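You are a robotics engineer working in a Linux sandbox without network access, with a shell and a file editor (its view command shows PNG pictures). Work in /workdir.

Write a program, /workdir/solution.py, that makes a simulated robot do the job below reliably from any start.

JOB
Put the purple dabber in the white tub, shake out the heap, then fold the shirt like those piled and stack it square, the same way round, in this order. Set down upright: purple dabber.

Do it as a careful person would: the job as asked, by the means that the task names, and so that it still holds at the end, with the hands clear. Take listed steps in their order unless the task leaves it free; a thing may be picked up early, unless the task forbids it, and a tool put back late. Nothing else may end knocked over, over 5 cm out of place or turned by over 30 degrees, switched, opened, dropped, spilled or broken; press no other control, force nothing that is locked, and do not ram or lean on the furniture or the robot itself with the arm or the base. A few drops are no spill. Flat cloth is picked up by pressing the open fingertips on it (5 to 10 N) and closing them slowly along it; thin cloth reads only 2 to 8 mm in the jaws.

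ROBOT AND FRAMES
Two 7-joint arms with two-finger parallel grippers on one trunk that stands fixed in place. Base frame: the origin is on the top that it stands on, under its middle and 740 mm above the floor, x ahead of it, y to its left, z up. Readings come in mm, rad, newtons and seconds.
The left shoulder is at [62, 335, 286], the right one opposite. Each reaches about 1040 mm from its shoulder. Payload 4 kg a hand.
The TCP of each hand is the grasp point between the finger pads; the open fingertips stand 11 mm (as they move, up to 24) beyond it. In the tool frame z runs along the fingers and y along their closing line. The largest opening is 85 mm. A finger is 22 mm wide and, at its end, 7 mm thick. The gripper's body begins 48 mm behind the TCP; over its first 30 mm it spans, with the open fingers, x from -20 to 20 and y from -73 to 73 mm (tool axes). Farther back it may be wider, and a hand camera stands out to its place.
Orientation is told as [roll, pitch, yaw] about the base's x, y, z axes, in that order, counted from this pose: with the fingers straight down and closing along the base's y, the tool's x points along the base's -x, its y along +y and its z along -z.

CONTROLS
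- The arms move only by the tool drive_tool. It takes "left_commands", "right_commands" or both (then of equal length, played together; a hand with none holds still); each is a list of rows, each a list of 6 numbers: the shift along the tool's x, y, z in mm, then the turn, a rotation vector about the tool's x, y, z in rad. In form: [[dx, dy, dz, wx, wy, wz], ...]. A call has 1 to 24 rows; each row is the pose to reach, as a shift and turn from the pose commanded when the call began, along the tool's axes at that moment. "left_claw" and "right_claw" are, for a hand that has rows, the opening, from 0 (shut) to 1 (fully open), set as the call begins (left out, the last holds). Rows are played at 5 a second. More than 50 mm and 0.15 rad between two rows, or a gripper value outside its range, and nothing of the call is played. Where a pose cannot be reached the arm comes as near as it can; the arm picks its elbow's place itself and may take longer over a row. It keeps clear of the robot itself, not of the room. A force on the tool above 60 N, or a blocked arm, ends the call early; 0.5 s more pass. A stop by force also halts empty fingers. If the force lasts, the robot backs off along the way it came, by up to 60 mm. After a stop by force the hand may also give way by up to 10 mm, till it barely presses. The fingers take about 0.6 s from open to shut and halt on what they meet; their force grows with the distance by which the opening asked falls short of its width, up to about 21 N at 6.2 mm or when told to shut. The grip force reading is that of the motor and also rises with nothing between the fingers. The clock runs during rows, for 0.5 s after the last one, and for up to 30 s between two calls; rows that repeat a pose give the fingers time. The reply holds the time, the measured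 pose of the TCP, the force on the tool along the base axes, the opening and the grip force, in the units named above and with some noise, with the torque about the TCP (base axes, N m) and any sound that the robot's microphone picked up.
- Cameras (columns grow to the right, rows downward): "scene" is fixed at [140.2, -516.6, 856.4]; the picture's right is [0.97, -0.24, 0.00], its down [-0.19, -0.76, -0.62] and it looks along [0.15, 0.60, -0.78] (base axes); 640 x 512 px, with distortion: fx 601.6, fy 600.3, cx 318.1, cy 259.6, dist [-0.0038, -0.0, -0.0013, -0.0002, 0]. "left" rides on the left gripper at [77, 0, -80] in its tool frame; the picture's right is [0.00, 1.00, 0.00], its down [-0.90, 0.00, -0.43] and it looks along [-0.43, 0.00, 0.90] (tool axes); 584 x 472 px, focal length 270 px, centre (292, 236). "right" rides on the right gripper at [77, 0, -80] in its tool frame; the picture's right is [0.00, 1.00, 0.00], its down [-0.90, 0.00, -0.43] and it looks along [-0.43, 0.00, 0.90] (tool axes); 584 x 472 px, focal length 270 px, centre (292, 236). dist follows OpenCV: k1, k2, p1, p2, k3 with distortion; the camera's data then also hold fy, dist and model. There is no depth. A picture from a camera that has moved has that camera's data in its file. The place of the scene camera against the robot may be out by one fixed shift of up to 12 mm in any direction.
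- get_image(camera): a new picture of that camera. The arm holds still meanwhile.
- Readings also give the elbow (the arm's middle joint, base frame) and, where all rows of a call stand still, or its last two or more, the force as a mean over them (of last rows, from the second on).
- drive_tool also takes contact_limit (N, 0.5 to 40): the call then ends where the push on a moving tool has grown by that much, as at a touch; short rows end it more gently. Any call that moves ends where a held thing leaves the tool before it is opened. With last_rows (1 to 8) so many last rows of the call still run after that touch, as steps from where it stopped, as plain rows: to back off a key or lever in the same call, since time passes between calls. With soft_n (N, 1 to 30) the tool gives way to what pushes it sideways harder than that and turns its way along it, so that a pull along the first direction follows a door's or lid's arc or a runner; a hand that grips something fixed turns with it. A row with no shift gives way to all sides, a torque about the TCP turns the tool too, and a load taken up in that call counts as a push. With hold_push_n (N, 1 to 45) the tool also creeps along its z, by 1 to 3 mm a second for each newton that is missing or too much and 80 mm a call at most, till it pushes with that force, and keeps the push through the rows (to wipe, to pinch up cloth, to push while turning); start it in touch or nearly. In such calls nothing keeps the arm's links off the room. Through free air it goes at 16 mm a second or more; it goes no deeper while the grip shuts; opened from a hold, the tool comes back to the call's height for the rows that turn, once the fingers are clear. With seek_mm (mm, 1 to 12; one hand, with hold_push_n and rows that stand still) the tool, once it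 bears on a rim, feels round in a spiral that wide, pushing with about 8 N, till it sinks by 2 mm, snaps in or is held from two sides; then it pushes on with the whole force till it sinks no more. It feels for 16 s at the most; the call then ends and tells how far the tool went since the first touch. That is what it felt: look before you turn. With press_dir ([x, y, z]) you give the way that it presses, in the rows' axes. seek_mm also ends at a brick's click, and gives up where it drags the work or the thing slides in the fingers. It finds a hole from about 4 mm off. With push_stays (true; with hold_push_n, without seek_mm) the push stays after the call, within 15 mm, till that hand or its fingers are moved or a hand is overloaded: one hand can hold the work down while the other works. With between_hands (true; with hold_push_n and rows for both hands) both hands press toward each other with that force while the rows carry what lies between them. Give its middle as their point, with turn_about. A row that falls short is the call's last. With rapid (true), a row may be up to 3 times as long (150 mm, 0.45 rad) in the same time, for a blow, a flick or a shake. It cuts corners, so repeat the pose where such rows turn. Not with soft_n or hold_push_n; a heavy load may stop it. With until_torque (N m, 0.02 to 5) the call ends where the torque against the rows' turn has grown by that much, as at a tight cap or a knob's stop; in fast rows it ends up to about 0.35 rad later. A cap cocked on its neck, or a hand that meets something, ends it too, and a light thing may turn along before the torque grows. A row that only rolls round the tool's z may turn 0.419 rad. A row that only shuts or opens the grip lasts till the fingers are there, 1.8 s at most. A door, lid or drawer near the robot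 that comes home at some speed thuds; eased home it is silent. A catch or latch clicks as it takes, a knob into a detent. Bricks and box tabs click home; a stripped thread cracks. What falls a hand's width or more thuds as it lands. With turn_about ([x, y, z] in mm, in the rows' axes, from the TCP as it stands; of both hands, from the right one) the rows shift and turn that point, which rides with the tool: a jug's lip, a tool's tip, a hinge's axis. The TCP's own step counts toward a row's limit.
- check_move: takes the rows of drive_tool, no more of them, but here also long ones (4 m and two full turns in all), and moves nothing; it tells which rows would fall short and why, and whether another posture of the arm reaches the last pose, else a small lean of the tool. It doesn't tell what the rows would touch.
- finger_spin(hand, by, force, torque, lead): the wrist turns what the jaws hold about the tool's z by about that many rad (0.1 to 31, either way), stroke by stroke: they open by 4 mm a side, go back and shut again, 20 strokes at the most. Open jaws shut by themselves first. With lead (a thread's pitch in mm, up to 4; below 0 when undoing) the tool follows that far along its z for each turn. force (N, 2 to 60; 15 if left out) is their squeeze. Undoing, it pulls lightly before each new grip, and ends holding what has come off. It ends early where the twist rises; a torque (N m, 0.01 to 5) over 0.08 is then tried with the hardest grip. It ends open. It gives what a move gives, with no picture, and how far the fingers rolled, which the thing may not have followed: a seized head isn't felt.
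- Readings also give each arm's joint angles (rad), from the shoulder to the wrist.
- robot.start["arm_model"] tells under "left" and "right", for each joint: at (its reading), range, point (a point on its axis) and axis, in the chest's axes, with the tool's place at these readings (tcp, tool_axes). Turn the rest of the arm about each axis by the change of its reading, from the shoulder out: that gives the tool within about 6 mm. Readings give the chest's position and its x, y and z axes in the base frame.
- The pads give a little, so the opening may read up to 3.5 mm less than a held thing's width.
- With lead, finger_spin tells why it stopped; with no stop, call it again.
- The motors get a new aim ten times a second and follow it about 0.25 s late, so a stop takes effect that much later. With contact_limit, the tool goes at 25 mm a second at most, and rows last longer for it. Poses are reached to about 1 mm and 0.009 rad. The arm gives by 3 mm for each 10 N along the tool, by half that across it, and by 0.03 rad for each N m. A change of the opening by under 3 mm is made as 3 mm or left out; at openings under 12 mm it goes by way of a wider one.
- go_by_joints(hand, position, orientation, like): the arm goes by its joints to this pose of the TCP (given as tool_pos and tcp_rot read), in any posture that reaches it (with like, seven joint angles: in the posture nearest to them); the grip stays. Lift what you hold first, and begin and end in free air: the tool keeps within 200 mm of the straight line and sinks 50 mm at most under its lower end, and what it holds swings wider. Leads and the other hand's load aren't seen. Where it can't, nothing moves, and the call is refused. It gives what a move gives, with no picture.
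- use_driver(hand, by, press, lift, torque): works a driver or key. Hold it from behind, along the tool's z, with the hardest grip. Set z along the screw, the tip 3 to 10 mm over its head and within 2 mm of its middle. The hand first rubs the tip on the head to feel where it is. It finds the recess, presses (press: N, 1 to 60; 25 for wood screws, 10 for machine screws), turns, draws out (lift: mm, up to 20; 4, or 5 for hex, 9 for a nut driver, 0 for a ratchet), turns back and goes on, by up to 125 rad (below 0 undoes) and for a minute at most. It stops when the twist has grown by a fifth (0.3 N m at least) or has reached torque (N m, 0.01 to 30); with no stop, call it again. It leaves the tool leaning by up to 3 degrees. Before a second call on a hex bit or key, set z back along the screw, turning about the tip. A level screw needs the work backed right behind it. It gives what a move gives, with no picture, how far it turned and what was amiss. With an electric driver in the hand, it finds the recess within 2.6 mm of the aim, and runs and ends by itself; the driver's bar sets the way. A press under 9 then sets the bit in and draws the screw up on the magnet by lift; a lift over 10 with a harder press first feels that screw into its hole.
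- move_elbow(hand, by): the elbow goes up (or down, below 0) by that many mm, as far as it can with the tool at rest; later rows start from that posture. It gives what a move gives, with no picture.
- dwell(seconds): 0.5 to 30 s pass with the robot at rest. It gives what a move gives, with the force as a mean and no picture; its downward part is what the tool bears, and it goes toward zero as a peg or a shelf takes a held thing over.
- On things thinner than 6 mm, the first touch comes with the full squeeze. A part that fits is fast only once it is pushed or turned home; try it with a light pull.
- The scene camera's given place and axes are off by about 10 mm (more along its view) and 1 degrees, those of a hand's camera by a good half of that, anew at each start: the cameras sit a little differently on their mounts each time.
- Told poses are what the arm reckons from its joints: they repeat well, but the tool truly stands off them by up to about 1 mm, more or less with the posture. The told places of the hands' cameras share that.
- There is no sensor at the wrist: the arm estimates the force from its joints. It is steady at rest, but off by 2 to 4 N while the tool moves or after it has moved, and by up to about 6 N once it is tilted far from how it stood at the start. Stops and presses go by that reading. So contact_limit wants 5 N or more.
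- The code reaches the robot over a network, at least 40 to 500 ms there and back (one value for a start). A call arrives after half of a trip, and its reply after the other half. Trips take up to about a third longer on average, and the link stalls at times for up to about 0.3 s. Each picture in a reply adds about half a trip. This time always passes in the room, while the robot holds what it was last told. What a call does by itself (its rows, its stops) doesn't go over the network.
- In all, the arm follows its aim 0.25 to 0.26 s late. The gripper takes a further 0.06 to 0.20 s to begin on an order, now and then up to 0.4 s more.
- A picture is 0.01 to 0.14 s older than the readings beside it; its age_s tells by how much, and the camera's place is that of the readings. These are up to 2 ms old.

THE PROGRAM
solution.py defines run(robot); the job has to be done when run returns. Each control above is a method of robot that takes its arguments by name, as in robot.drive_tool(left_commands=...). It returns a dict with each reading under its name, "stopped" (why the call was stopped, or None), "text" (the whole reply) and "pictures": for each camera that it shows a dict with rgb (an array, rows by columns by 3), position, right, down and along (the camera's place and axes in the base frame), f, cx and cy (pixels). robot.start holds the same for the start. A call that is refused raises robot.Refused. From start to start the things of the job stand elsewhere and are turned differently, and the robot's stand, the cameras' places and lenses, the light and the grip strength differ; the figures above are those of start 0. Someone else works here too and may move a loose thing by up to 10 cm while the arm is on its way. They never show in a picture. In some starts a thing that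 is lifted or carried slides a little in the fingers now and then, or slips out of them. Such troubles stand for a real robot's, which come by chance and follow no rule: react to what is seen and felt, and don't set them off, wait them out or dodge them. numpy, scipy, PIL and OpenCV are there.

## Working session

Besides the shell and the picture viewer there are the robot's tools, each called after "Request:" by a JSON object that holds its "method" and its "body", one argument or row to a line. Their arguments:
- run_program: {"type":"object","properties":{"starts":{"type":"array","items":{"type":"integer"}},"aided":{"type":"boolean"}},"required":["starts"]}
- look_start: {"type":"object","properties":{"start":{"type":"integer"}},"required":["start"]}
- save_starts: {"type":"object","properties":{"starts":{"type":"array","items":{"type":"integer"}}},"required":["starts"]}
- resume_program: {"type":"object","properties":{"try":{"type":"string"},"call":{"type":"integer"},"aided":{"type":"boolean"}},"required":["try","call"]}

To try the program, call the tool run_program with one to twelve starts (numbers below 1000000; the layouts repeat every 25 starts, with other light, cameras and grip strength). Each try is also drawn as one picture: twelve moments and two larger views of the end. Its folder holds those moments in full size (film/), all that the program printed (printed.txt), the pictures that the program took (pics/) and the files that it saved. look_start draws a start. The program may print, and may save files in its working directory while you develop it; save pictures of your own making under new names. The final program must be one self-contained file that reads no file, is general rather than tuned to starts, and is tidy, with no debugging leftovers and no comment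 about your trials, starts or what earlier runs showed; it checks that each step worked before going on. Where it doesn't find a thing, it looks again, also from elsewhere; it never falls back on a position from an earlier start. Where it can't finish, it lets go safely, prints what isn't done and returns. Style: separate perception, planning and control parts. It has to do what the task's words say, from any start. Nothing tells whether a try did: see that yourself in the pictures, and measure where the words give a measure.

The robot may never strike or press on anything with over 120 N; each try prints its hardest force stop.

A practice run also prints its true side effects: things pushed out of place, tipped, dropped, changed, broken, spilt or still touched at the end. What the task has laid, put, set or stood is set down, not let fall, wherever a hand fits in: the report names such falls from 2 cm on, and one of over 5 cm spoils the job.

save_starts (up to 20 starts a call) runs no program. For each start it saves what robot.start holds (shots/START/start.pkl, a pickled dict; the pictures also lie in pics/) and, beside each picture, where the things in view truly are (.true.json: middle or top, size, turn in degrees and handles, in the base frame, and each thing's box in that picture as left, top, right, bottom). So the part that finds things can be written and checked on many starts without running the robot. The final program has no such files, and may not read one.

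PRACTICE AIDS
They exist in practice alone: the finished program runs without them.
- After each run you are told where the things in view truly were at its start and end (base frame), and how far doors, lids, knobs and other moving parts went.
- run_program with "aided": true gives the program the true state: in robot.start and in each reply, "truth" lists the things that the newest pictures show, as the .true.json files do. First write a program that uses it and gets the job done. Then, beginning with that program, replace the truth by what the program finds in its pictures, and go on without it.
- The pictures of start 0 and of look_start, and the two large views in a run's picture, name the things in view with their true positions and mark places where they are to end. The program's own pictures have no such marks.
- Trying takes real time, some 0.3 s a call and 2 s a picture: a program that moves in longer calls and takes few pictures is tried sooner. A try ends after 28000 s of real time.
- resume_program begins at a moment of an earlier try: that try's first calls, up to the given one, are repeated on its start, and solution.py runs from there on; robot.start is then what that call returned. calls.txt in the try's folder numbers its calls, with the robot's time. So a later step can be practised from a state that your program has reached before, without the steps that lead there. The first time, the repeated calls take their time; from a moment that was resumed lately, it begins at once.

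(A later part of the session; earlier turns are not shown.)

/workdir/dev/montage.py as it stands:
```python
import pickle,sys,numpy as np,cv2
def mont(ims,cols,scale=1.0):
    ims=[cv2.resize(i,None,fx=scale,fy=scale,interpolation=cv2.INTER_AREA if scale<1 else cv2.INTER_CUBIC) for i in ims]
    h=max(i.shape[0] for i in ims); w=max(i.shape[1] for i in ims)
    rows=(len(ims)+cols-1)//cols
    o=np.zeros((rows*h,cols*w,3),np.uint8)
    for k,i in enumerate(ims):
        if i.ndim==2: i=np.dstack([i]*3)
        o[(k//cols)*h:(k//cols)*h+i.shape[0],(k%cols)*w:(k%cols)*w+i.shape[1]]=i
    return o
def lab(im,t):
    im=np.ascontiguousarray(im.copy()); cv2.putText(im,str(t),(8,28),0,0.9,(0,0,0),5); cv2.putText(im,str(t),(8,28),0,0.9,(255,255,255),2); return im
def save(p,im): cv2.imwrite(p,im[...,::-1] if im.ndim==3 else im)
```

View /workdir/viz/left.png

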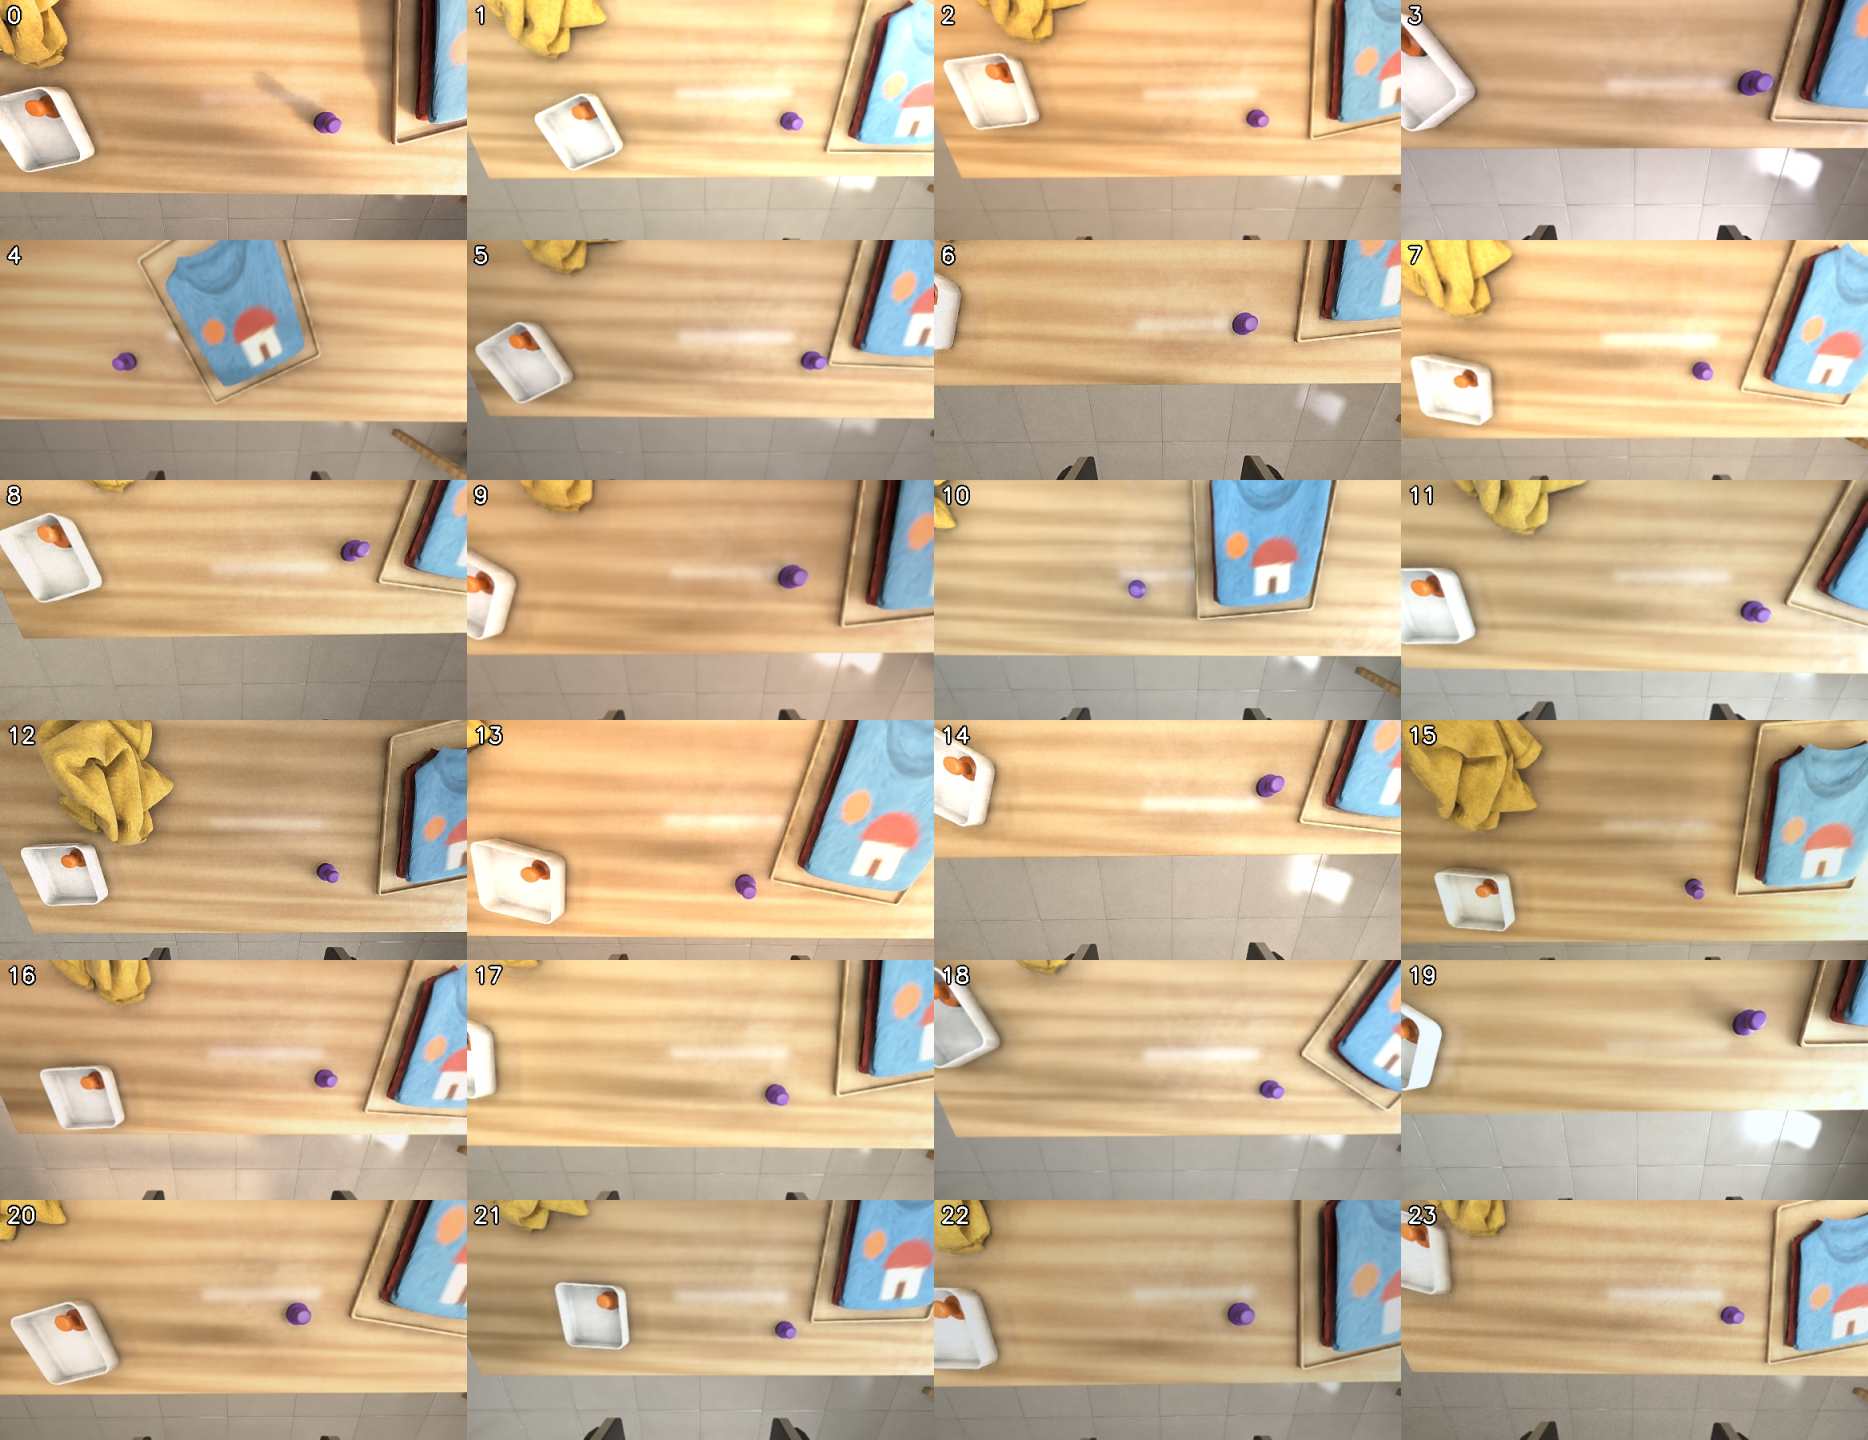

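View /workdir/runs/002_start1/pics/000_scene.png

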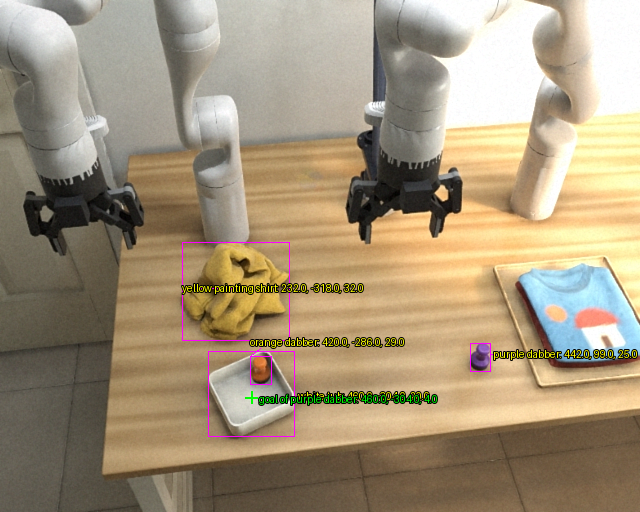

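```bash
cd /workdir; cat > dev/lib0.py <<'E'
import time, pickle, json
import numpy as np, cv2
from scipy.spatial.transform import Rotation as Rot
R0=np.diag([-1.,1.,-1.])
def rpy(r=0,p=0,y=0,deg=True):
    return Rot.from_euler('xyz',[r,p,y],degrees=deg).as_matrix()@R0
def frame(z,y):
    z=np.array(z,float); z/=np.linalg.norm(z); y=np.array(y,float); y=y-z*(y@z); y/=np.linalg.norm(y)
    return np.column_stack([np.cross(y,z),y,z])
class Rig:
    def __init__(s,robot):
        s.r=robot; s.last=robot.start; s.cmd={}; s.n=0; s.sync()
    def pose(s,h):
        return np.array(s.last[h+'_tool_pos'],float), rpy(*s.last[h+'_tcp_rot'],deg=False)
    def sync(s,hs=('left','right')):
        for h in hs: s.cmd[h]=s.pose(h)
    def took(s,rep,tag=''):
        if 'left_tool_pos' in rep: s.last=rep
        L=s.last
        print(f"[{tag}] t={L['clock']} L{L['left_tool_pos']} w{L['left_grip_width']} F{L['left_force']} R{L['right_tool_pos']} w{L['right_grip_width']} F{L['right_force']} stop={rep.get('stopped')} pics={list(rep.get('pictures',{}))}",flush=True)
        return rep
    def play(s,paths,claw=None,tag='',**kw):
        n=len(next(iter(paths.values())))
        for k in range(0,n,24):
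            a=dict(kw)
            for h,P in paths.items():
                p0,Q=s.cmd[h]
                a[h+'_commands']=[[*map(float,Q.T@(p-p0)),*map(float,Rot.from_matrix(Q.T@R).as_rotvec())] for p,R in P[k:k+24]]
                if claw and h in claw and k==0: a[h+'_claw']=claw[h]
            rep=s.took(s.r.drive_tool(**a),tag)
            for h,P in paths.items(): s.cmd[h]=P[k:k+24][-1]
            bad=rep['stopped'] or any(np.linalg.norm(s.pose(h)[0]-s.cmd[h][0])>8 for h in paths)
            if bad or 'hold_push_n' in kw:
                if bad: print('   TEXT',[l for l in rep['text'].split('\n') if not l.startswith(('left_','right_','chest','clock'))])
                s.sync(list(paths))
                if bad: break
        return rep
    def go(s,claw=None,step=45,rstep=0.14,hold=0,tag='',n=None,kw={},**goals):
        wp={h:(g if isinstance(g,list) else [g]) for h,g in goals.items()}
        paths={h:[] for h in wp}; cur=dict(s.cmd)
        for i in range(len(next(iter(wp.values())))):
            m=1; seg={}
            for h in wp:
                p,R=wp[h][i]; p=cur[h][0] if p is None else np.array(p,float); R=cur[h][1] if R is None else R
                w=Rot.from_matrix(cur[h][1].T@R).as_rotvec(); seg[h]=(p,R,w)
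                m=max(m,int(np.ceil(np.linalg.norm(p-cur[h][0])/step)),int(np.ceil(np.linalg.norm(w)/rstep)))
            if n: m=max(m,n)
            for h,(p,R,w) in seg.items():
                for j in range(1,m+1):
                    paths[h].append((cur[h][0]+(p-cur[h][0])*j/m,cur[h][1]@Rot.from_rotvec(w*j/m).as_matrix()))
                cur[h]=(p,R)
        for h in paths: paths[h]+= [paths[h][-1]]*hold
        return s.play(paths,claw,tag,**kw)
    def pic(s,c):
        rep=s.r.get_image(camera=c); s.n+=1
        for t in rep.get('truth',[]) or []:
            if isinstance(t,dict) and t.get('name','').startswith('yellow'): print('   truth',t)
        return rep['pictures'][c]
E
cat > dev/e1.py <<'E'
def run(robot):
    g=Rig(robot); T=time.time()
    print([m for m in dir(robot) if not m.startswith('_')])
    print(robot.start.get('truth'))
    rep=g.go(right=([290,-223,260],rpy(0,12,0)),left=([340,430,330],rpy(0,12,0)))
    print(rep['text'], list(rep), time.time()-T)
    rep=robot.get_image(camera='right'); print(rep['text'],list(rep), time.time()-T)
    g.pic('left')
    g.go(right=([300,-223,150],rpy(0,20,0)),left=([330,50,480],rpy(0,0,0)))
    g.pic('right'); g.pic('left'); print(time.time()-T)
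    print(robot.check_move(right_commands=[[0,0,-200,0,0,0],[0,0,-400,0,0,0],[0,0,-600,0,0,0]]))
    g.go(right=([235,-230,150],rpy()),left=([450,200,350],rpy(-50,0,0)@Rot.from_euler('z',90,degrees=True).as_matrix()))
    g.go(right=([235,-230,60],rpy()),step=25); print(time.time()-T)
    g.go(right=(None,None),claw={'right':0},hold=3); print(time.time()-T)
    g.go(right=[([235,-230,350],rpy()),([330,-120,520],rpy(30,0,0))]); print(time.time()-T)
    g.pic('left'); g.pic('scene'); g.pic('right'); print(time.time()-T)
E
cat dev/lib0.py dev/e1.py > solution.py
```

```text
(no output)
```

Request:
{"method": "run_program", "body": {
  "starts": [0],
  "aided": true
}}

```text
start 0: the program ran to its end; ended at 22 s after 14 calls; force stops 0; side effects: paint shirt is still touched; picture: runs/004_start0/film.png
truly, at the start (base frame, mm): purple dabber middle [426.0, 232.0, 25.0], turned 113.0 degrees; dabber tub top [441.0, -231.0, 4.0], turned 102.0 degrees; yellow painting shirt middle [246.0, -223.0, 32.0], its own corners (two of the hem, then the upper outer ends) [[242.0, -174.0, 1.0], [267.0, -235.0, 1.0], [298.0, -294.0, 1.0], [184.0, -185.0, 1.0]], the middle of its top edge [270.0, -257.0, 34.0], 19% lying open; white tub middle [441.0, -231.0, 20.0], turned 102.0 degrees; orange dabber middle [405.0, -207.0, 29.0], turned 102.0 degrees
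truly, at the end (base frame, mm): dabber tub top [441.0, -231.0, 4.0], turned 102.0 degrees; yellow painting shirt middle [246.0, -221.0, 32.0], its own corners (two of the hem, then the upper outer ends) [[242.0, -174.0, 1.0], [267.0, -235.0, 1.0], [298.0, -294.0, 1.0], [184.0, -185.0, 1.0]], the middle of its top edge [276.0, -258.0, 39.0], 18% lying open; orange dabber middle [405.0, -207.0, 29.0], turned 102.0 degrees; white tub middle [441.0, -231.0, 20.0], turned 102.0 degrees
': 'white tub', 'centre': [441.0, -231.0, 20.0], 'size': [115.0, 115.0, 40.0], 'yaw': 102.0, 'tilt': 0, 'foot_top_z': [0.0, 40.0]}], 'pictures': {}}
[] t=10.7 L[442.9, 193.0, 354.9] w85.3 F[-1.7, 0.0, 2.3] R[235.1, -230.2, 149.7] w85.3 F[-2.8, 0.6, 2.1] stop=None pics=[]
   TEXT ['left hand out of reach, approached as far as the arm can: row 13 (row 13: joint 6, 7 at its end (1 is at the shoulder); short by 11.0 mm and 0.07 rad)', "left joints allow a turn about the tool's z of: [0.0, -6.283]", "right joints allow a turn about the tool's z of: [5.585, -2.094]"]
[] t=17.8 L[442.6, 193.2, 355.2] w85.3 F[-1.7, 0.2, 2.5] R[236.1, -230.3, 103.7] w85.3 F[-2.9, 0.6, 1.8] stop=None pics=[]
   TEXT ['right hand out of reach, approached as far as the arm can: row 3 (row 3: joint 4 at its end (1 is at the shoulder); short by 20.0 mm and 0.0 rad)', "right joints allow a turn about the tool's z of: [0.0, 0.0]"]
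18.947012901306152
[] t=20.5 L[442.6, 193.2, 355.2] w85.3 F[-1.7, 0.2, 2.6] R[236.3, -230.3, 103.7] w5.6 F[-3.0, 0.3, 2.0] stop=None pics=[]
31.198934078216553
[] t=21.4 L[442.6, 193.2, 355.2] w85.3 F[-1.8, 0.1, 2.5] R[236.3, -230.3, 103.7] w5.6 F[-3.0, 0.6, 2.0] stop=None pics=[]
   TEXT ['right hand out of reach, approached as far as the arm can: row 1 (row 1: joint 4 at its end (1 is at the shoulder); short by 41.0 mm and 0.017 rad)', "right joints allow a turn about the tool's z of: [0.0, 0.0]"]
35.24497890472412
   truth {'name': 'yellow painting shirt', 'centre': [246.0, -221.0, 32.0], 'corners': [[346.0, -196.0, 2.0], [237.0, -122.0, 2.0], [149.0, -237.0, 7.0], [288.0, -318.0, 14.0]], 'top_z': 113.0, 'own_corners': [[242.0, -174.0, 1.0], [267.0, -235.0, 1.0], [298.0, -294.0, 1.0], [184.0, -185.0, 1.0]], 'lies_open': 0.18, 'neck': [276.0, -258.0, 39.0]}
   truth {'name': 'yellow painting shirt', 'centre': [246.0, -221.0, 32.0], 'corners': [[346.0, -196.0, 2.0], [237.0, -122.0, 2.0], [149.0, -237.0, 7.0], [288.0, -318.0, 14.0]], 'top_z': 113.0, 'own_corners': [[242.0, -174.0, 1.0], [267.0, -235.0, 1.0], [298.0, -294.0, 1.0], [184.0, -185.0, 1.0]], 'lies_open': 0.18, 'neck': [276.0, -258.0, 39.0]}
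   truth {'name': 'yellow painting shirt', 'centre': [246.0, -221.0, 32.0], 'corners': [[346.0, -196.0, 2.0], [237.0, -122.0, 2.0], [149.0, -237.0, 7.0], [288.0, -318.0, 14.0]], 'top_z': 113.0, 'own_corners': [[242.0, -174.0, 1.0], [267.0, -235.0, 1.0], [298.0, -294.0, 1.0], [184.0, -185.0, 1.0]], 'lies_open': 0.18, 'neck': [276.0, -258.0, 39.0]}
43.42111396789551
```

```bash
cd /workdir; ls -R runs/004_start0 | head -60; cut -c1-700 runs/004_start0/printed.txt; cat runs/004_start0/calls.txt | cut -c1-200
```

```text
runs/004_start0:
calls.txt
film
film.png
pics
printed.txt
solution.py

runs/004_start0/film:
00_0s.png
01_0s.png
02_6s.png
03_6s.png
04_6s.png
05_18s.png
06_18s.png
07_22s.png
08_22s.png
09_22s.png
10_22s.png
11_22s.png

runs/004_start0/pics:
000_left.json
000_left.png
000_right.json
000_right.png
000_scene.json
000_scene.png
002_right.json
002_right.png
003_left.json
003_left.png
006_right.json
006_right.png
007_left.json
007_left.png
014_left.json
014_left.png
015_scene.json
015_scene.png
016_right.json
016_right.png
['Refused', 'start']
[{'name': 'purple dabber', 'centre': [426.0, 232.0, 25.0], 'size': [34.0, 34.0, 50.0], 'yaw': 113.0, 'tilt': 0, 'foot_top_z': [0.0, 50.0]}, {'name': 'dabber tub', 'top': [441.0, -231.0, 4.0], 'size': [109.0, 109.0], 'yaw': 102.0}, {'name': 'yellow painting shirt', 'centre': [246.0, -223.0, 32.0], 'corners': [[346.0, -197.0, 2.0], [237.0, -122.0, 3.0], [149.0, -237.0, 7.0], [288.0, -318.0, 14.0]], 'top_z': 111.0, 'own_corners': [[242.0, -174.0, 1.0], [267.0, -235.0, 1.0], [298.0, -294.0, 1.0], [184.0, -185.0, 1.0]], 'lies_open': 0.19, 'neck': [270.0, -257.0, 34.0]}, {'name': 'white tub', 'centre': [441.0, -231.0, 20.0], 'size': [115.0, 115.0, 40.0], 'yaw': 102.0, 'tilt': 0, 'foot_top_z': [0.0
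[] t=3.0 L[340.3, 430.7, 330.6] w85.3 F[-0.3, -0.8, -0.8] R[289.9, -223.6, 259.7] w85.3 F[-1.1, -0.4, 1.6] stop=None pics=[]
clock: 3.0
left_tool_pos: [340.3, 430.7, 330.6]
left_tcp_rot: [-0.007, 0.204, 0.002]
left_force: [-0.3, -0.8, -0.8]
left_wrist_torque: [-0.02, -0.17, -0.07]
left_grip_width: 85.3
left_gripper_force: 0.1
left_joint angles: [-1.248, 0.346, -1.285, 1.646, 0.314, 1.607, 3.065]
left_elbow: [94.1, 463.0, 684.1]
right_tool_pos: [289.9, -223.6, 259.7]
right_tcp_rot: [-0.002, 0.208, -0.004]
right_force: [-1.1, -0.4, 1.6]
right_wrist_torque: [0.07, -0.32, 0.02]
right_grip_width: 85.3
right_gripper_force: 0.1
right_joint angles: [2.292, -0.609, 1.386, 1.993, 0.431, 1.424, 2.061]
right_elbow: [224.0, -500.1, 634.1]
left joints allow a turn about the tool's z of: [0.698, -6.283]
right joints allow a turn about the tool's z of: [5.934, -1.92]
chest position: [0.1, -0.2, 285.8]
chest axes: [[1.0, 0.0, 0.0], [0.0, 1.0, 0.0], [0.0, 0.0, 1.0]] ['stopped', 'text', 'clock', 'left_tool_pos', 'left_tcp_rot', 'left_force', 'left_wrist_torque', 'left_grip_width', 'left_gripper_force', 'left_joint angles', 'left_elbow', 'right_tool_pos', 'right_tcp_rot', 'right_force', 'right_wrist_torque', 'right_grip_width', 'right_gripper_force', 'right_joint angles', 'right_elbow', "left joints allow a turn about the tool's z of", "right joints allow a turn about the tool's z of", 'chest position', 'chest axes', 'truth', 'pictures'] 2.4818921089172363
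taken ['stopped', 'text', 'taken', 'truth', 'pictures'] 3.548633098602295
   truth {'name': 'yellow painting shirt', 'centre': [246.0, -223.0, 32.0], 'corners': [[346.0, -197.0, 2.0], [237.0, -122.0, 3.0], [149.0, -237.0, 7.0], [288.0, -318.0, 14.0]], 'top_z': 111.0, 'own_corners': [[242.0, -174.0, 1.0], [267.0, -235.0, 1.0], [298.0, -294.0, 1.0], [184.0, -185.0, 1.0]], 'lies_open': 0.19, 'neck': [270.0, -257.0, 34.0]}
[] t=6.3 L[330.1, 50.2, 479.7] w85.3 F[0.3, 2.3, -0.6] R[299.7, -223.0, 149.5] w85.3 F[-1.4, -0.4, 1.7] stop=None pics=[]
   truth {'name': 'yellow painting shirt', 'centre': [246.0, -223.0, 32.0], 'corners': [[346.0, -197.0, 2.0], [237.0, -122.0, 3.0], [149.0, -237.0, 7.0], [288.0, -318.0, 14.0]], 'top_z': 111.0, 'own_corners': [[242.0, -174.0, 1.0], [267.0, -235.0, 1.0], [298.0, -294.0, 1.0], [184.0, -185.0, 1.0]], 'lies_open': 0.19, 'neck': [270.0, -257.0, 34.0]}
   truth {'name': 'yellow painting shirt', 'centre': [246.0, -223.0, 32.0], 'corners': [[346.0, -197.0, 2.0], [237.0, -122.0, 3.0], [149.0, -237.0, 7.0], [288.0, -318.0, 14.0]], 'top_z': 111.0, 'own_corners': [[242.0, -174.0, 1.0], [267.0, -235.0, 1.0], [298.0, -294.0, 1.0], [184.0, -185.0, 1.0]], 'lies_open': 0.19, 'neck': [270.0, -257.0, 34.0]}
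8.882858753204346
{'stopped': None, 'text': 'right hand would fall short: row 2, 3 (row 2: joint 6 at its end (1 is at the shoulder); short by 97.0 mm and 0.0 rad; no clear posture reaches the last pose from here)', 'right hand would fall short': 'row 2, 3 (row 2: joint 6 at its end (1 is at the shoulder); short by 97.0 mm and 0.0 rad; no clear posture reaches the last pose from here)', 'truth': [{'name': 'purple dabber', 'centre': [426.0, 232.0, 25.0], 'size': [34.0, 34.0, 50.0], 'yaw': 113.0, 'tilt': 0, 'foot_top_z': [0.0, 50.0]}, {'name': 'dabber tub', 'top': [441.0, -231.0, 4.0], 'size': [109.0, 109.0], 'yaw': 102.0}, {'name': 'yellow painting shirt', 'centre': [246.0, -223.0, 32.0], 'corners': [[346.0, -
[] t=10.7 L[442.9, 193.0, 354.9] w85.3 F[-1.7, 0.0, 2.3] R[235.1, -230.2, 149.7] w85.3 F[-2.8, 0.6, 2.1] stop=None pics=[]
   TEXT ['left hand out of reach, approached as far as the arm can: row 13 (row 13: joint 6, 7 at its end (1 is at the shoulder); short by 11.0 mm and 0.07 rad)', "left joints allow a turn about the tool's z of: [0.0, -6.283]", "right joints allow a turn about the tool's z of: [5.585, -2.094]"]
[] t=17.8 L[442.6, 193.2, 355.2] w85.3 F[-1.7, 0.2, 2.5] R[236.1, -230.3, 103.7] w85.3 F[-2.9, 0.6, 1.8] stop=None pics=[]
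   TEXT ['right hand out of reach, approached as far as the arm can: row 3 (row 3: joint 4 at its end (1 is at the shoulder); short by 20.0 mm and 0.0 rad)', "right joints allow a turn about the tool's z of: [0.0, 0.0]"]
18.947012901306152
[] t=20.5 L[442.6, 193.2, 355.2] w85.3 F[-1.7, 0.2, 2.6] R[236.3, -230.3, 103.7] w5.6 F[-3.0, 0.3, 2.0] stop=None pics=[]
31.198934078216553
[] t=21.4 L[442.6, 193.2, 355.2] w85.3 F[-1.8, 0.1, 2.5] R[236.3, -230.3, 103.7] w5.6 F[-3.0, 0.6, 2.0] stop=None pics=[]
   TEXT ['right hand out of reach, approached as far as the arm can: row 1 (row 1: joint 4 at its end (1 is at the shoulder); short by 41.0 mm and 0.017 rad)', "right joints allow a turn about the tool's z of: [0.0, 0.0]"]
35.24497890472412
   truth {'name': 'yellow painting shirt', 'centre': [246.0, -221.0, 32.0], 'corners': [[346.0, -196.0, 2.0], [237.0, -122.0, 2.0], [149.0, -237.0, 7.0], [288.0, -318.0, 14.0]], 'top_z': 113.0, 'own_corners': [[242.0, -174.0, 1.0], [267.0, -235.0, 1.0], [298.0, -294.0, 1.0], [184.0, -185.0, 1.0]], 'lies_open': 0.18, 'neck': [276.0, -258.0, 39.0]}
   truth {'name': 'yellow painting shirt', 'centre': [246.0, -221.0, 32.0], 'corners': [[346.0, -196.0, 2.0], [237.0, -122.0, 2.0], [149.0, -237.0, 7.0], [288.0, -318.0, 14.0]], 'top_z': 113.0, 'own_corners': [[242.0, -174.0, 1.0], [267.0, -235.0, 1.0], [298.0, -294.0, 1.0], [184.0, -185.0, 1.0]], 'lies_open': 0.18, 'neck': [276.0, -258.0, 39.0]}
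   truth {'name': 'yellow painting shirt', 'centre': [246.0, -221.0, 32.0], 'corners': [[346.0, -196.0, 2.0], [237.0, -122.0, 2.0], [149.0, -237.0, 7.0], [288.0, -318.0, 14.0]], 'top_z': 113.0, 'own_corners': [[242.0, -174.0, 1.0], [267.0, -235.0, 1.0], [298.0, -294.0, 1.0], [184.0, -185.0, 1.0]], 'lies_open': 0.18, 'neck': [276.0, -258.0, 39.0]}
43.42111396789551
1 3.0 s drive_tool
2 3.1 s get_image
3 3.4 s get_image
4 6.3 s drive_tool
5 6.5 s get_image
6 6.8 s get_image
7 7.0 s check_move
8 10.7 s drive_tool
9 17.8 s drive_tool
10 20.5 s drive_tool
11 21.4 s drive_tool
12 21.5 s get_image
13 21.8 s get_image
14 22.1 s get_image
```

View /workdir/runs/004_start0/film.png

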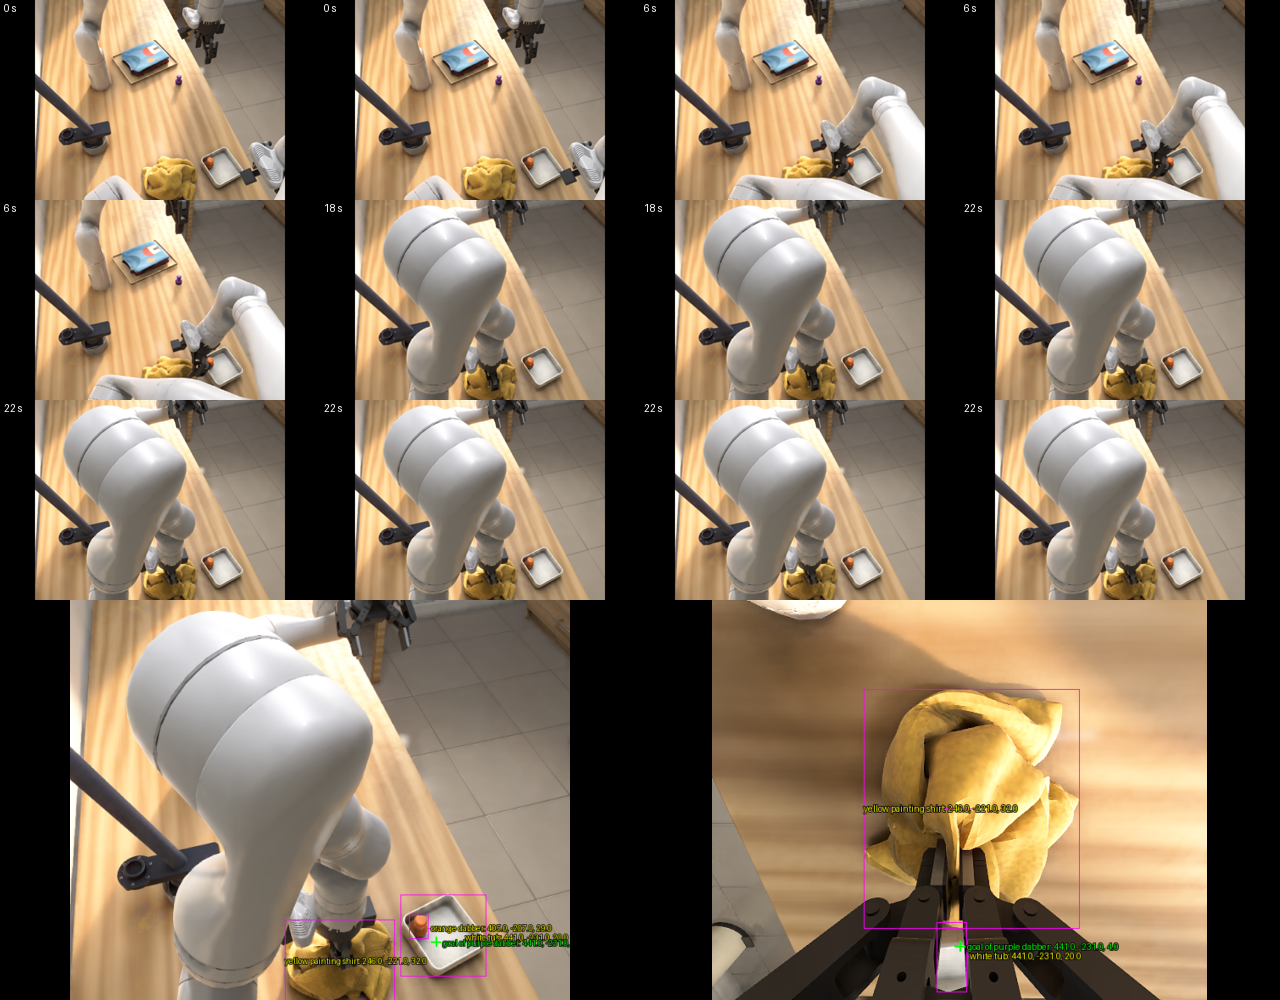

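```bash
cd /workdir; cat > dev/show.py <<'E'
import sys,glob,os
from montage import *
# usage: show.py run cols scale [names...]
run=sorted(glob.glob(f'/workdir/runs/{sys.argv[1]}*'))[-1]; cols=int(sys.argv[2]); sc=float(sys.argv[3])
fs=[]
for n in (sys.argv[4:] or ['']):
    if '-' in n:
        a,b=n.split('-'); fs+=[f for f in sorted(glob.glob(f'{run}/pics/*.png')) if int(a)<=int(os.path.basename(f).split('_')[0])<=int(b)]
    else: fs+=sorted(glob.glob(f'{run}/pics/{n}*.png'))
if not sys.argv[4:]: fs=[f for f in fs if not os.path.basename(f).startswith('000')]
save('/workdir/viz/s.png',mont([lab(cv2.imread(f)[...,::-1],os.path.basename(f)[:-4]) for f in fs],cols,sc))
print(len(fs))
E
python3 dev/show.py 004 2 1.5 002 003 006 007
```

```text
4
```

View /workdir/viz/s.png

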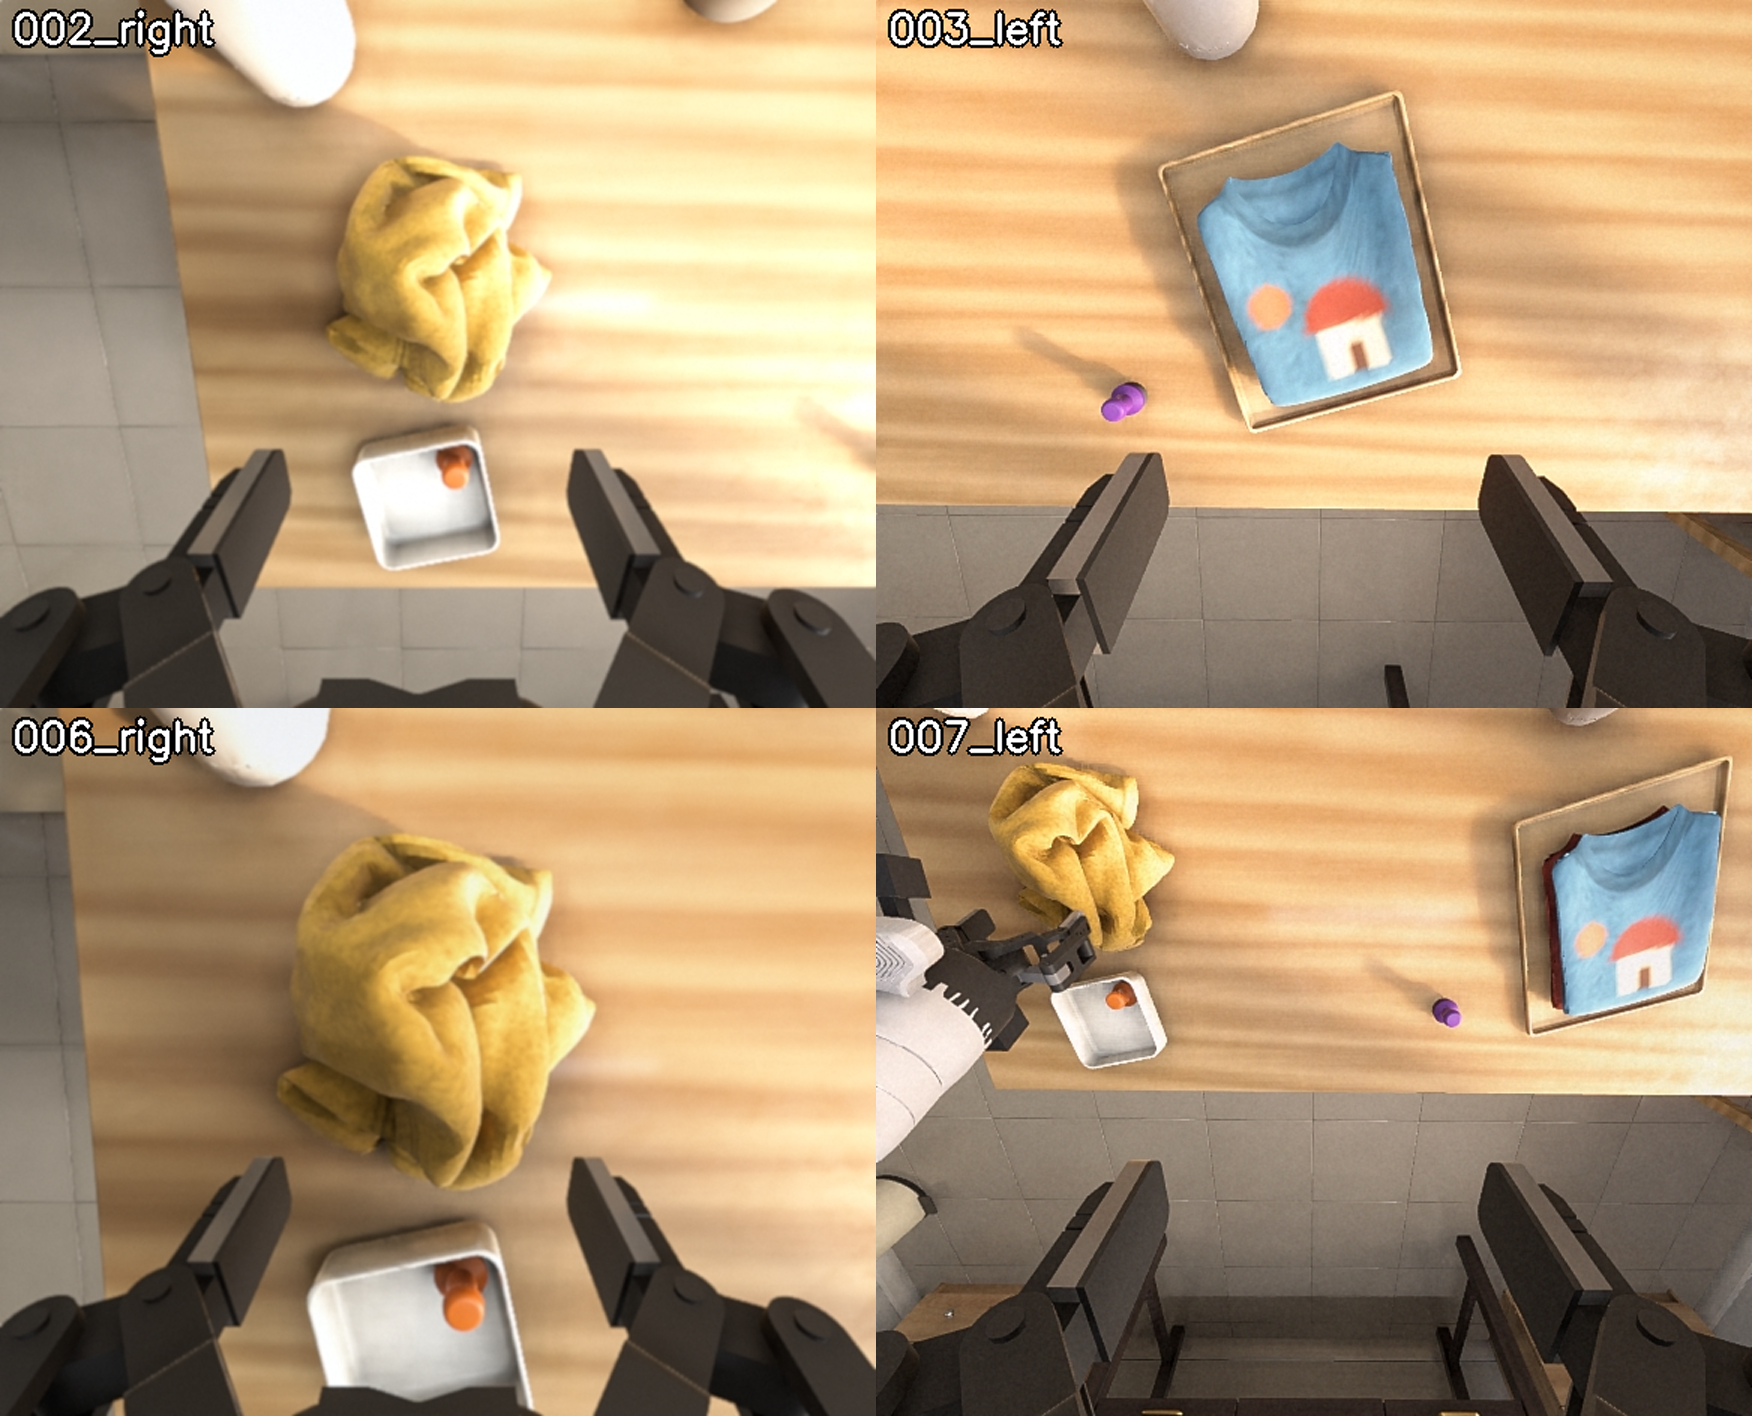

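```bash
cd /workdir; cat > dev/k1.py <<'E'
import pickle,numpy as np
from scipy.spatial.transform import Rotation as Rot
np.set_printoptions(precision=3,suppress=True,linewidth=150)
def zero(m):
    P=np.array(m['point'],float);A=np.array(m['axis'],float);A/=np.linalg.norm(A,axis=1)[:,None];t=np.array(m['tcp'],float);T=np.array(m['tool_axes']).T
    for i in range(7):
        R=Rot.from_rotvec(-A[i]*m['at'][i]).as_matrix()
        P[i+1:]=(P[i+1:]-P[i])@R.T+P[i];A[i+1:]=A[i+1:]@R.T;t=R@(t-P[i])+P[i];T=R@T
    return P,A,t,T
for s in (0,4):
  st=pickle.load(open(f'shots/{s}/start.pkl','rb'))
  for h in('left','right'):
    P,A,t,T=zero(st['arm_model'][h]); print(h);print(np.hstack([P,A]));print(t);print(T)
for s in range(25):
  st=pickle.load(open(f'shots/{s}/start.pkl','rb')); print(s,np.array(st['left_joint angles']),np.array(st['right_joint angles']))
E
python3 dev/k1.py
cat > dev/e2.py <<'E'
def run(robot):
    g=Rig(robot); T=time.time()
    g.go(right=([300,-190,250],rpy()),left=([450,200,350],rpy()),step=40); print(time.time()-T)
    g.pic('left')
    g.go(right=([360,-50,560],rpy(30,-20,0)),left=([400,330,330],rpy(0,0,-90)@Rot.from_euler('y',-55,degrees=True).as_matrix())); print(time.time()-T)
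    g.pic('left'); g.pic('scene'); g.pic('right'); print(time.time()-T)
E
cat dev/lib0.py dev/e2.py > solution.py
```

```text
left
[[  60.     330.    -128.3      0.       0.      -1.   ]
 [  60.039  335.376    0.      -0.       1.       0.   ]
 [  60.003  341.789  210.402   -0.      -0.       1.   ]
 [  59.958  335.368  420.77    -0.       1.      -0.   ]
 [  59.963  329.004  629.281   -0.       0.       1.   ]
 [  59.896  328.829  735.206   -0.       1.      -0.   ]
 [  59.982  328.675  902.706   -0.       0.       1.   ]]
[  59.972  328.742 1044.706]
[[-1.  0. -0.]
 [-0. -1.  0.]
 [-0.  0.  1.]]
right
[[  60.    -330.    -128.3      0.       0.       1.   ]
 [  59.981 -335.367   -0.      -0.       1.       0.   ]
 [  60.038 -341.72   210.407   -0.       0.      -1.   ]
 [  60.061 -335.406  420.818    0.       1.       0.   ]
 [  60.053 -329.009  629.28     0.      -0.      -1.   ]
 [  60.044 -328.776  735.208    0.       1.       0.   ]
 [  60.028 -328.579  902.708    0.       0.      -1.   ]]
[  60.009 -328.526 1044.708]
[[-1. -0. -0.]
 [ 0. -1. -0.]
 [-0. -0.  1.]]
left
[[  60.     330.    -128.3      0.       0.      -1.   ]
 [  60.001  335.391   -0.       0.       1.       0.   ]
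 [  59.986  341.714  210.392   -0.       0.       1.   ]
 [  59.942  335.382  420.732    0.       1.       0.   ]
 [  59.887  329.043  629.212    0.      -0.       1.   ]
 [  59.904  328.82   735.11     0.       1.      -0.   ]
 [  59.867  328.673  902.61    -0.       0.       1.   ]]
[  59.803  328.724 1044.61 ]
[[-1. -0. -0.]
 [ 0. -1.  0.]
 [-0.  0.  1.]]
right
[[  60.    -330.    -128.3      0.       0.       1.   ]
 [  59.956 -335.371    0.       0.       1.       0.   ]
 [  59.941 -341.766  210.456    0.       0.      -1.   ]
 [  59.906 -335.332  420.843    0.       1.      -0.   ]
 [  59.989 -328.971  629.28     0.      -0.      -1.   ]
 [  59.939 -328.754  735.216   -0.       1.      -0.   ]
 [  59.965 -328.608  902.716    0.       0.      -1.   ]]
[  60.017 -328.543 1044.716]
[[-1.  0. -0.]
 [-0. -1. -0.]
 [-0. -0.  1.]]
0 [ 0.314  0.407 -0.375  1.377  0.147  1.388  2.454] [ 2.039 -0.789  1.415  1.737  0.778  1.562  2.447]
1 [ 0.827  0.66   0.073  0.71  -0.045  1.773  2.363] [ 0.04   0.14   0.586  1.623 -0.079  1.405 -2.587]
2 [ 0.552  0.469 -0.173  1.047  0.079  1.632  2.438] [ 0.501  0.293  0.93   1.677 -0.243  1.293 -2.665]
3 [ 0.288  0.648 -0.459  1.075  0.271  1.475  2.452] [ 1.991 -0.698  1.325  1.749  0.674  1.587  2.419]
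4 [ 0.864  0.644  0.178  0.778 -0.108  1.726  2.405] [-0.497  0.405  0.257  1.447 -0.103  1.302 -2.381]
5 [ 0.618  0.471 -0.068  1.037  0.031  1.635  2.466] [ 0.675  0.449  1.138  1.62  -0.415  1.344 -2.621]
6 [ 0.208  0.614 -0.55   1.045  0.305  1.555  2.464] [ 0.499  0.309  1.079  1.461 -0.271  1.531 -2.573]
7 [ 0.195  0.154 -0.499  1.545  0.073  1.463  2.447] [-0.607  0.572 -1.253  1.553  0.55   1.414  2.456]
8 [ 0.49   0.424 -0.199  1.121  0.082  1.604  2.473] [-0.602  0.576 -1.292  1.496  0.555  1.482  2.447]
9 [ 0.208  0.438 -0.531  1.442  0.223  1.321  2.389] [ 2.026 -0.77   1.421  1.742  0.759  1.55   2.456]
10 [ 0.789  0.576  0.106  0.859 -0.059  1.709  2.435] [ 0.087  0.295  0.717  1.599 -0.199  1.321 -2.485]
11 [ 0.895  0.665  0.169  0.935 -0.105  1.548  2.382] [-0.194  0.386  0.557  1.33  -0.201  1.48  -2.407]
12 [ 0.876  0.478 -0.065  1.1    0.03   1.567  2.208] [-0.099  0.452  0.627  1.414 -0.265  1.36  -2.407]
13 [-0.124  0.223 -0.552  1.745  0.124  1.208  2.679] [-0.391  0.574 -1.082  1.452  0.508  1.414  2.44 ]
14 [ 0.342  0.398 -0.351  1.279  0.134  1.487  2.461] [ 1.916 -0.559  1.114  1.744  0.497  1.66   2.32 ]
15 [ 0.429  0.209 -0.297  1.557  0.063  1.384  2.41 ] [ 0.693  0.37   1.148  1.644 -0.346  1.353 -2.634]
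16 [ 0.539  0.449 -0.161  1.079  0.07   1.62   2.461] [-0.716  0.56  -1.211  1.522  0.527  1.424  2.618]
17 [ 0.286  0.384 -0.384  1.377  0.141  1.408  2.475] [-0.841  0.73  -1.576  1.698  0.735  1.48   2.321]
18 [ 0.653  0.49  -0.035  1.005  0.017  1.648  2.459] [ 2.058 -0.534  1.264  1.754  0.506  1.564  2.299]
19 [ 0.367  0.648 -0.349  1.004  0.208  1.522  2.482] [-2.244 -0.766 -1.325  1.772 -0.738  1.592 -2.152]
20 [ 0.194  0.403 -0.51   1.431  0.197  1.358  2.431] [-0.707  0.707 -1.464  1.635  0.709  1.454  2.318]
21 [ 0.501  0.4   -0.147  1.152  0.058  1.593  2.508] [-0.552  0.576 -1.211  1.532  0.545  1.41   2.445]
22 [-0.037  0.36  -0.674  1.593  0.232  1.269  2.466] [ 2.115 -0.518  1.307  1.712  0.499  1.576  2.299]
23 [ 0.428  0.431 -0.309  1.119  0.129  1.607  2.438] [ 1.899 -0.635  1.297  1.707  0.609  1.62   2.51 ]
24 [ 0.342  0.389 -0.347  1.255  0.131  1.518  2.47 ] [-0.449  0.312 -1.084  1.527  0.274  1.468  2.501]
```

Request:
{"method": "resume_program", "body": {
  "try": "004_start0",
  "call": 14,
  "aided": true
}}

```text
start 0: the program ran to its end; ended at 30 s after 6 calls; force stops 0; side effects: paint shirt is still touched; picture: runs/005_start0/film.png
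truly, at the start (base frame, mm): purple dabber middle [426.0, 232.0, 25.0], turned 113.0 degrees; dabber tub top [441.0, -231.0, 4.0], turned 102.0 degrees; yellow painting shirt middle [246.0, -223.0, 32.0], its own corners (two of the hem, then the upper outer ends) [[242.0, -174.0, 1.0], [267.0, -235.0, 1.0], [298.0, -294.0, 1.0], [184.0, -185.0, 1.0]], the middle of its top edge [270.0, -257.0, 34.0], 19% lying open; white tub middle [441.0, -231.0, 20.0], turned 102.0 degrees; orange dabber middle [405.0, -207.0, 29.0], turned 102.0 degrees
truly, at the end (base frame, mm): purple dabber middle [426.0, 232.0, 25.0], turned 113.0 degrees; dabber tub top [441.0, -231.0, 4.0], turned 102.0 degrees; yellow painting shirt middle [352.0, -44.0, 391.0], its own corners (two of the hem, then the upper outer ends) [[323.0, -11.0, 217.0], [331.0, -54.0, 216.0], [414.0, -34.0, 328.0], [298.0, -92.0, 330.0]], the middle of its top edge [385.0, -88.0, 473.0], 13% lying open; folded blue painting shirt middle [300.0, 433.0, 35.0], turned 107.0 degrees; folded red painting shirt middle [294.0, 428.0, 14.0], turned 106.0 degrees; shirt tray middle [298.0, 430.0, 7.0], turned 107.0 degrees
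[] t=25.3 L[450.5, 200.2, 350.4] w85.3 F[-0.5, -0.6, 0.4] R[299.1, -189.8, 249.9] w5.6 F[-2.9, 1.2, -1.1] stop=None pics=[]
43.382835388183594
   truth {'name': 'yellow painting shirt', 'centre': [282.0, -195.0, 114.0], 'corners': [[404.0, -184.0, 180.0], [220.0, -120.0, 42.0], [185.0, -188.0, 73.0], [357.0, -243.0, 87.0]], 'top_z': 258.0, 'own_corners': [[241.0, -174.0, 1.0], [267.0, -234.0, 2.0], [353.0, -234.0, 41.0], [208.0, -215.0, 63.0]], 'lies_open': 0.13, 'neck': [335.0, -231.0, 188.0]}
[] t=28.7 L[406.2, 314.3, 331.7] w85.3 F[-0.3, 1.7, 0.6] R[354.1, -60.5, 536.1] w5.2 F[-2.6, -1.7, -1.3] stop=None pics=[]
   TEXT ['left hand out of reach, approached as far as the arm can: row 12 (row 12: joint 6, 7 at its end (1 is at the shoulder); short by 7.0 mm and 0.087 rad)', "left joints allow a turn about the tool's z of: [0.0, -6.283]", "right joints allow a turn about the tool's z of: [6.283, 0.0]"]
84.53496241569519
   truth {'name': 'yellow painting shirt', 'centre': [354.0, -43.0, 392.0], 'corners': [[464.0, -78.0, 485.0], [374.0, 50.0, 268.0], [292.0, 12.0, 328.0], [310.0, -107.0, 374.0]], 'top_z': 545.0, 'own_corners': [[327.0, -14.0, 217.0], [343.0, -49.0, 216.0], [416.0, -43.0, 328.0], [297.0, -92.0, 331.0]], 'lies_open': 0.14, 'neck': [385.0, -88.0, 474.0]}
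   truth {'name': 'yellow painting shirt', 'centre': [352.0, -49.0, 391.0], 'corners': [[464.0, -77.0, 484.0], [374.0, 28.0, 260.0], [291.0, 7.0, 316.0], [265.0, -95.0, 342.0]], 'top_z': 545.0, 'own_corners': [[318.0, -33.0, 215.0], [331.0, -72.0, 217.0], [417.0, -37.0, 328.0], [298.0, -100.0, 333.0]], 'lies_open': 0.13, 'neck': [385.0, -88.0, 473.0]}
   truth {'name': 'yellow painting shirt', 'centre': [352.0, -46.0, 391.0], 'corners': [[464.0, -77.0, 484.0], [383.0, 31.0, 262.0], [298.0, 18.0, 319.0], [264.0, -92.0, 342.0]], 'top_z': 545.0, 'own_corners': [[325.0, -17.0, 216.0], [332.0, -60.0, 216.0], [416.0, -36.0, 328.0], [297.0, -97.0, 331.0]], 'lies_open': 0.13, 'neck': [385.0, -88.0, 473.0]}
92.82748627662659
```

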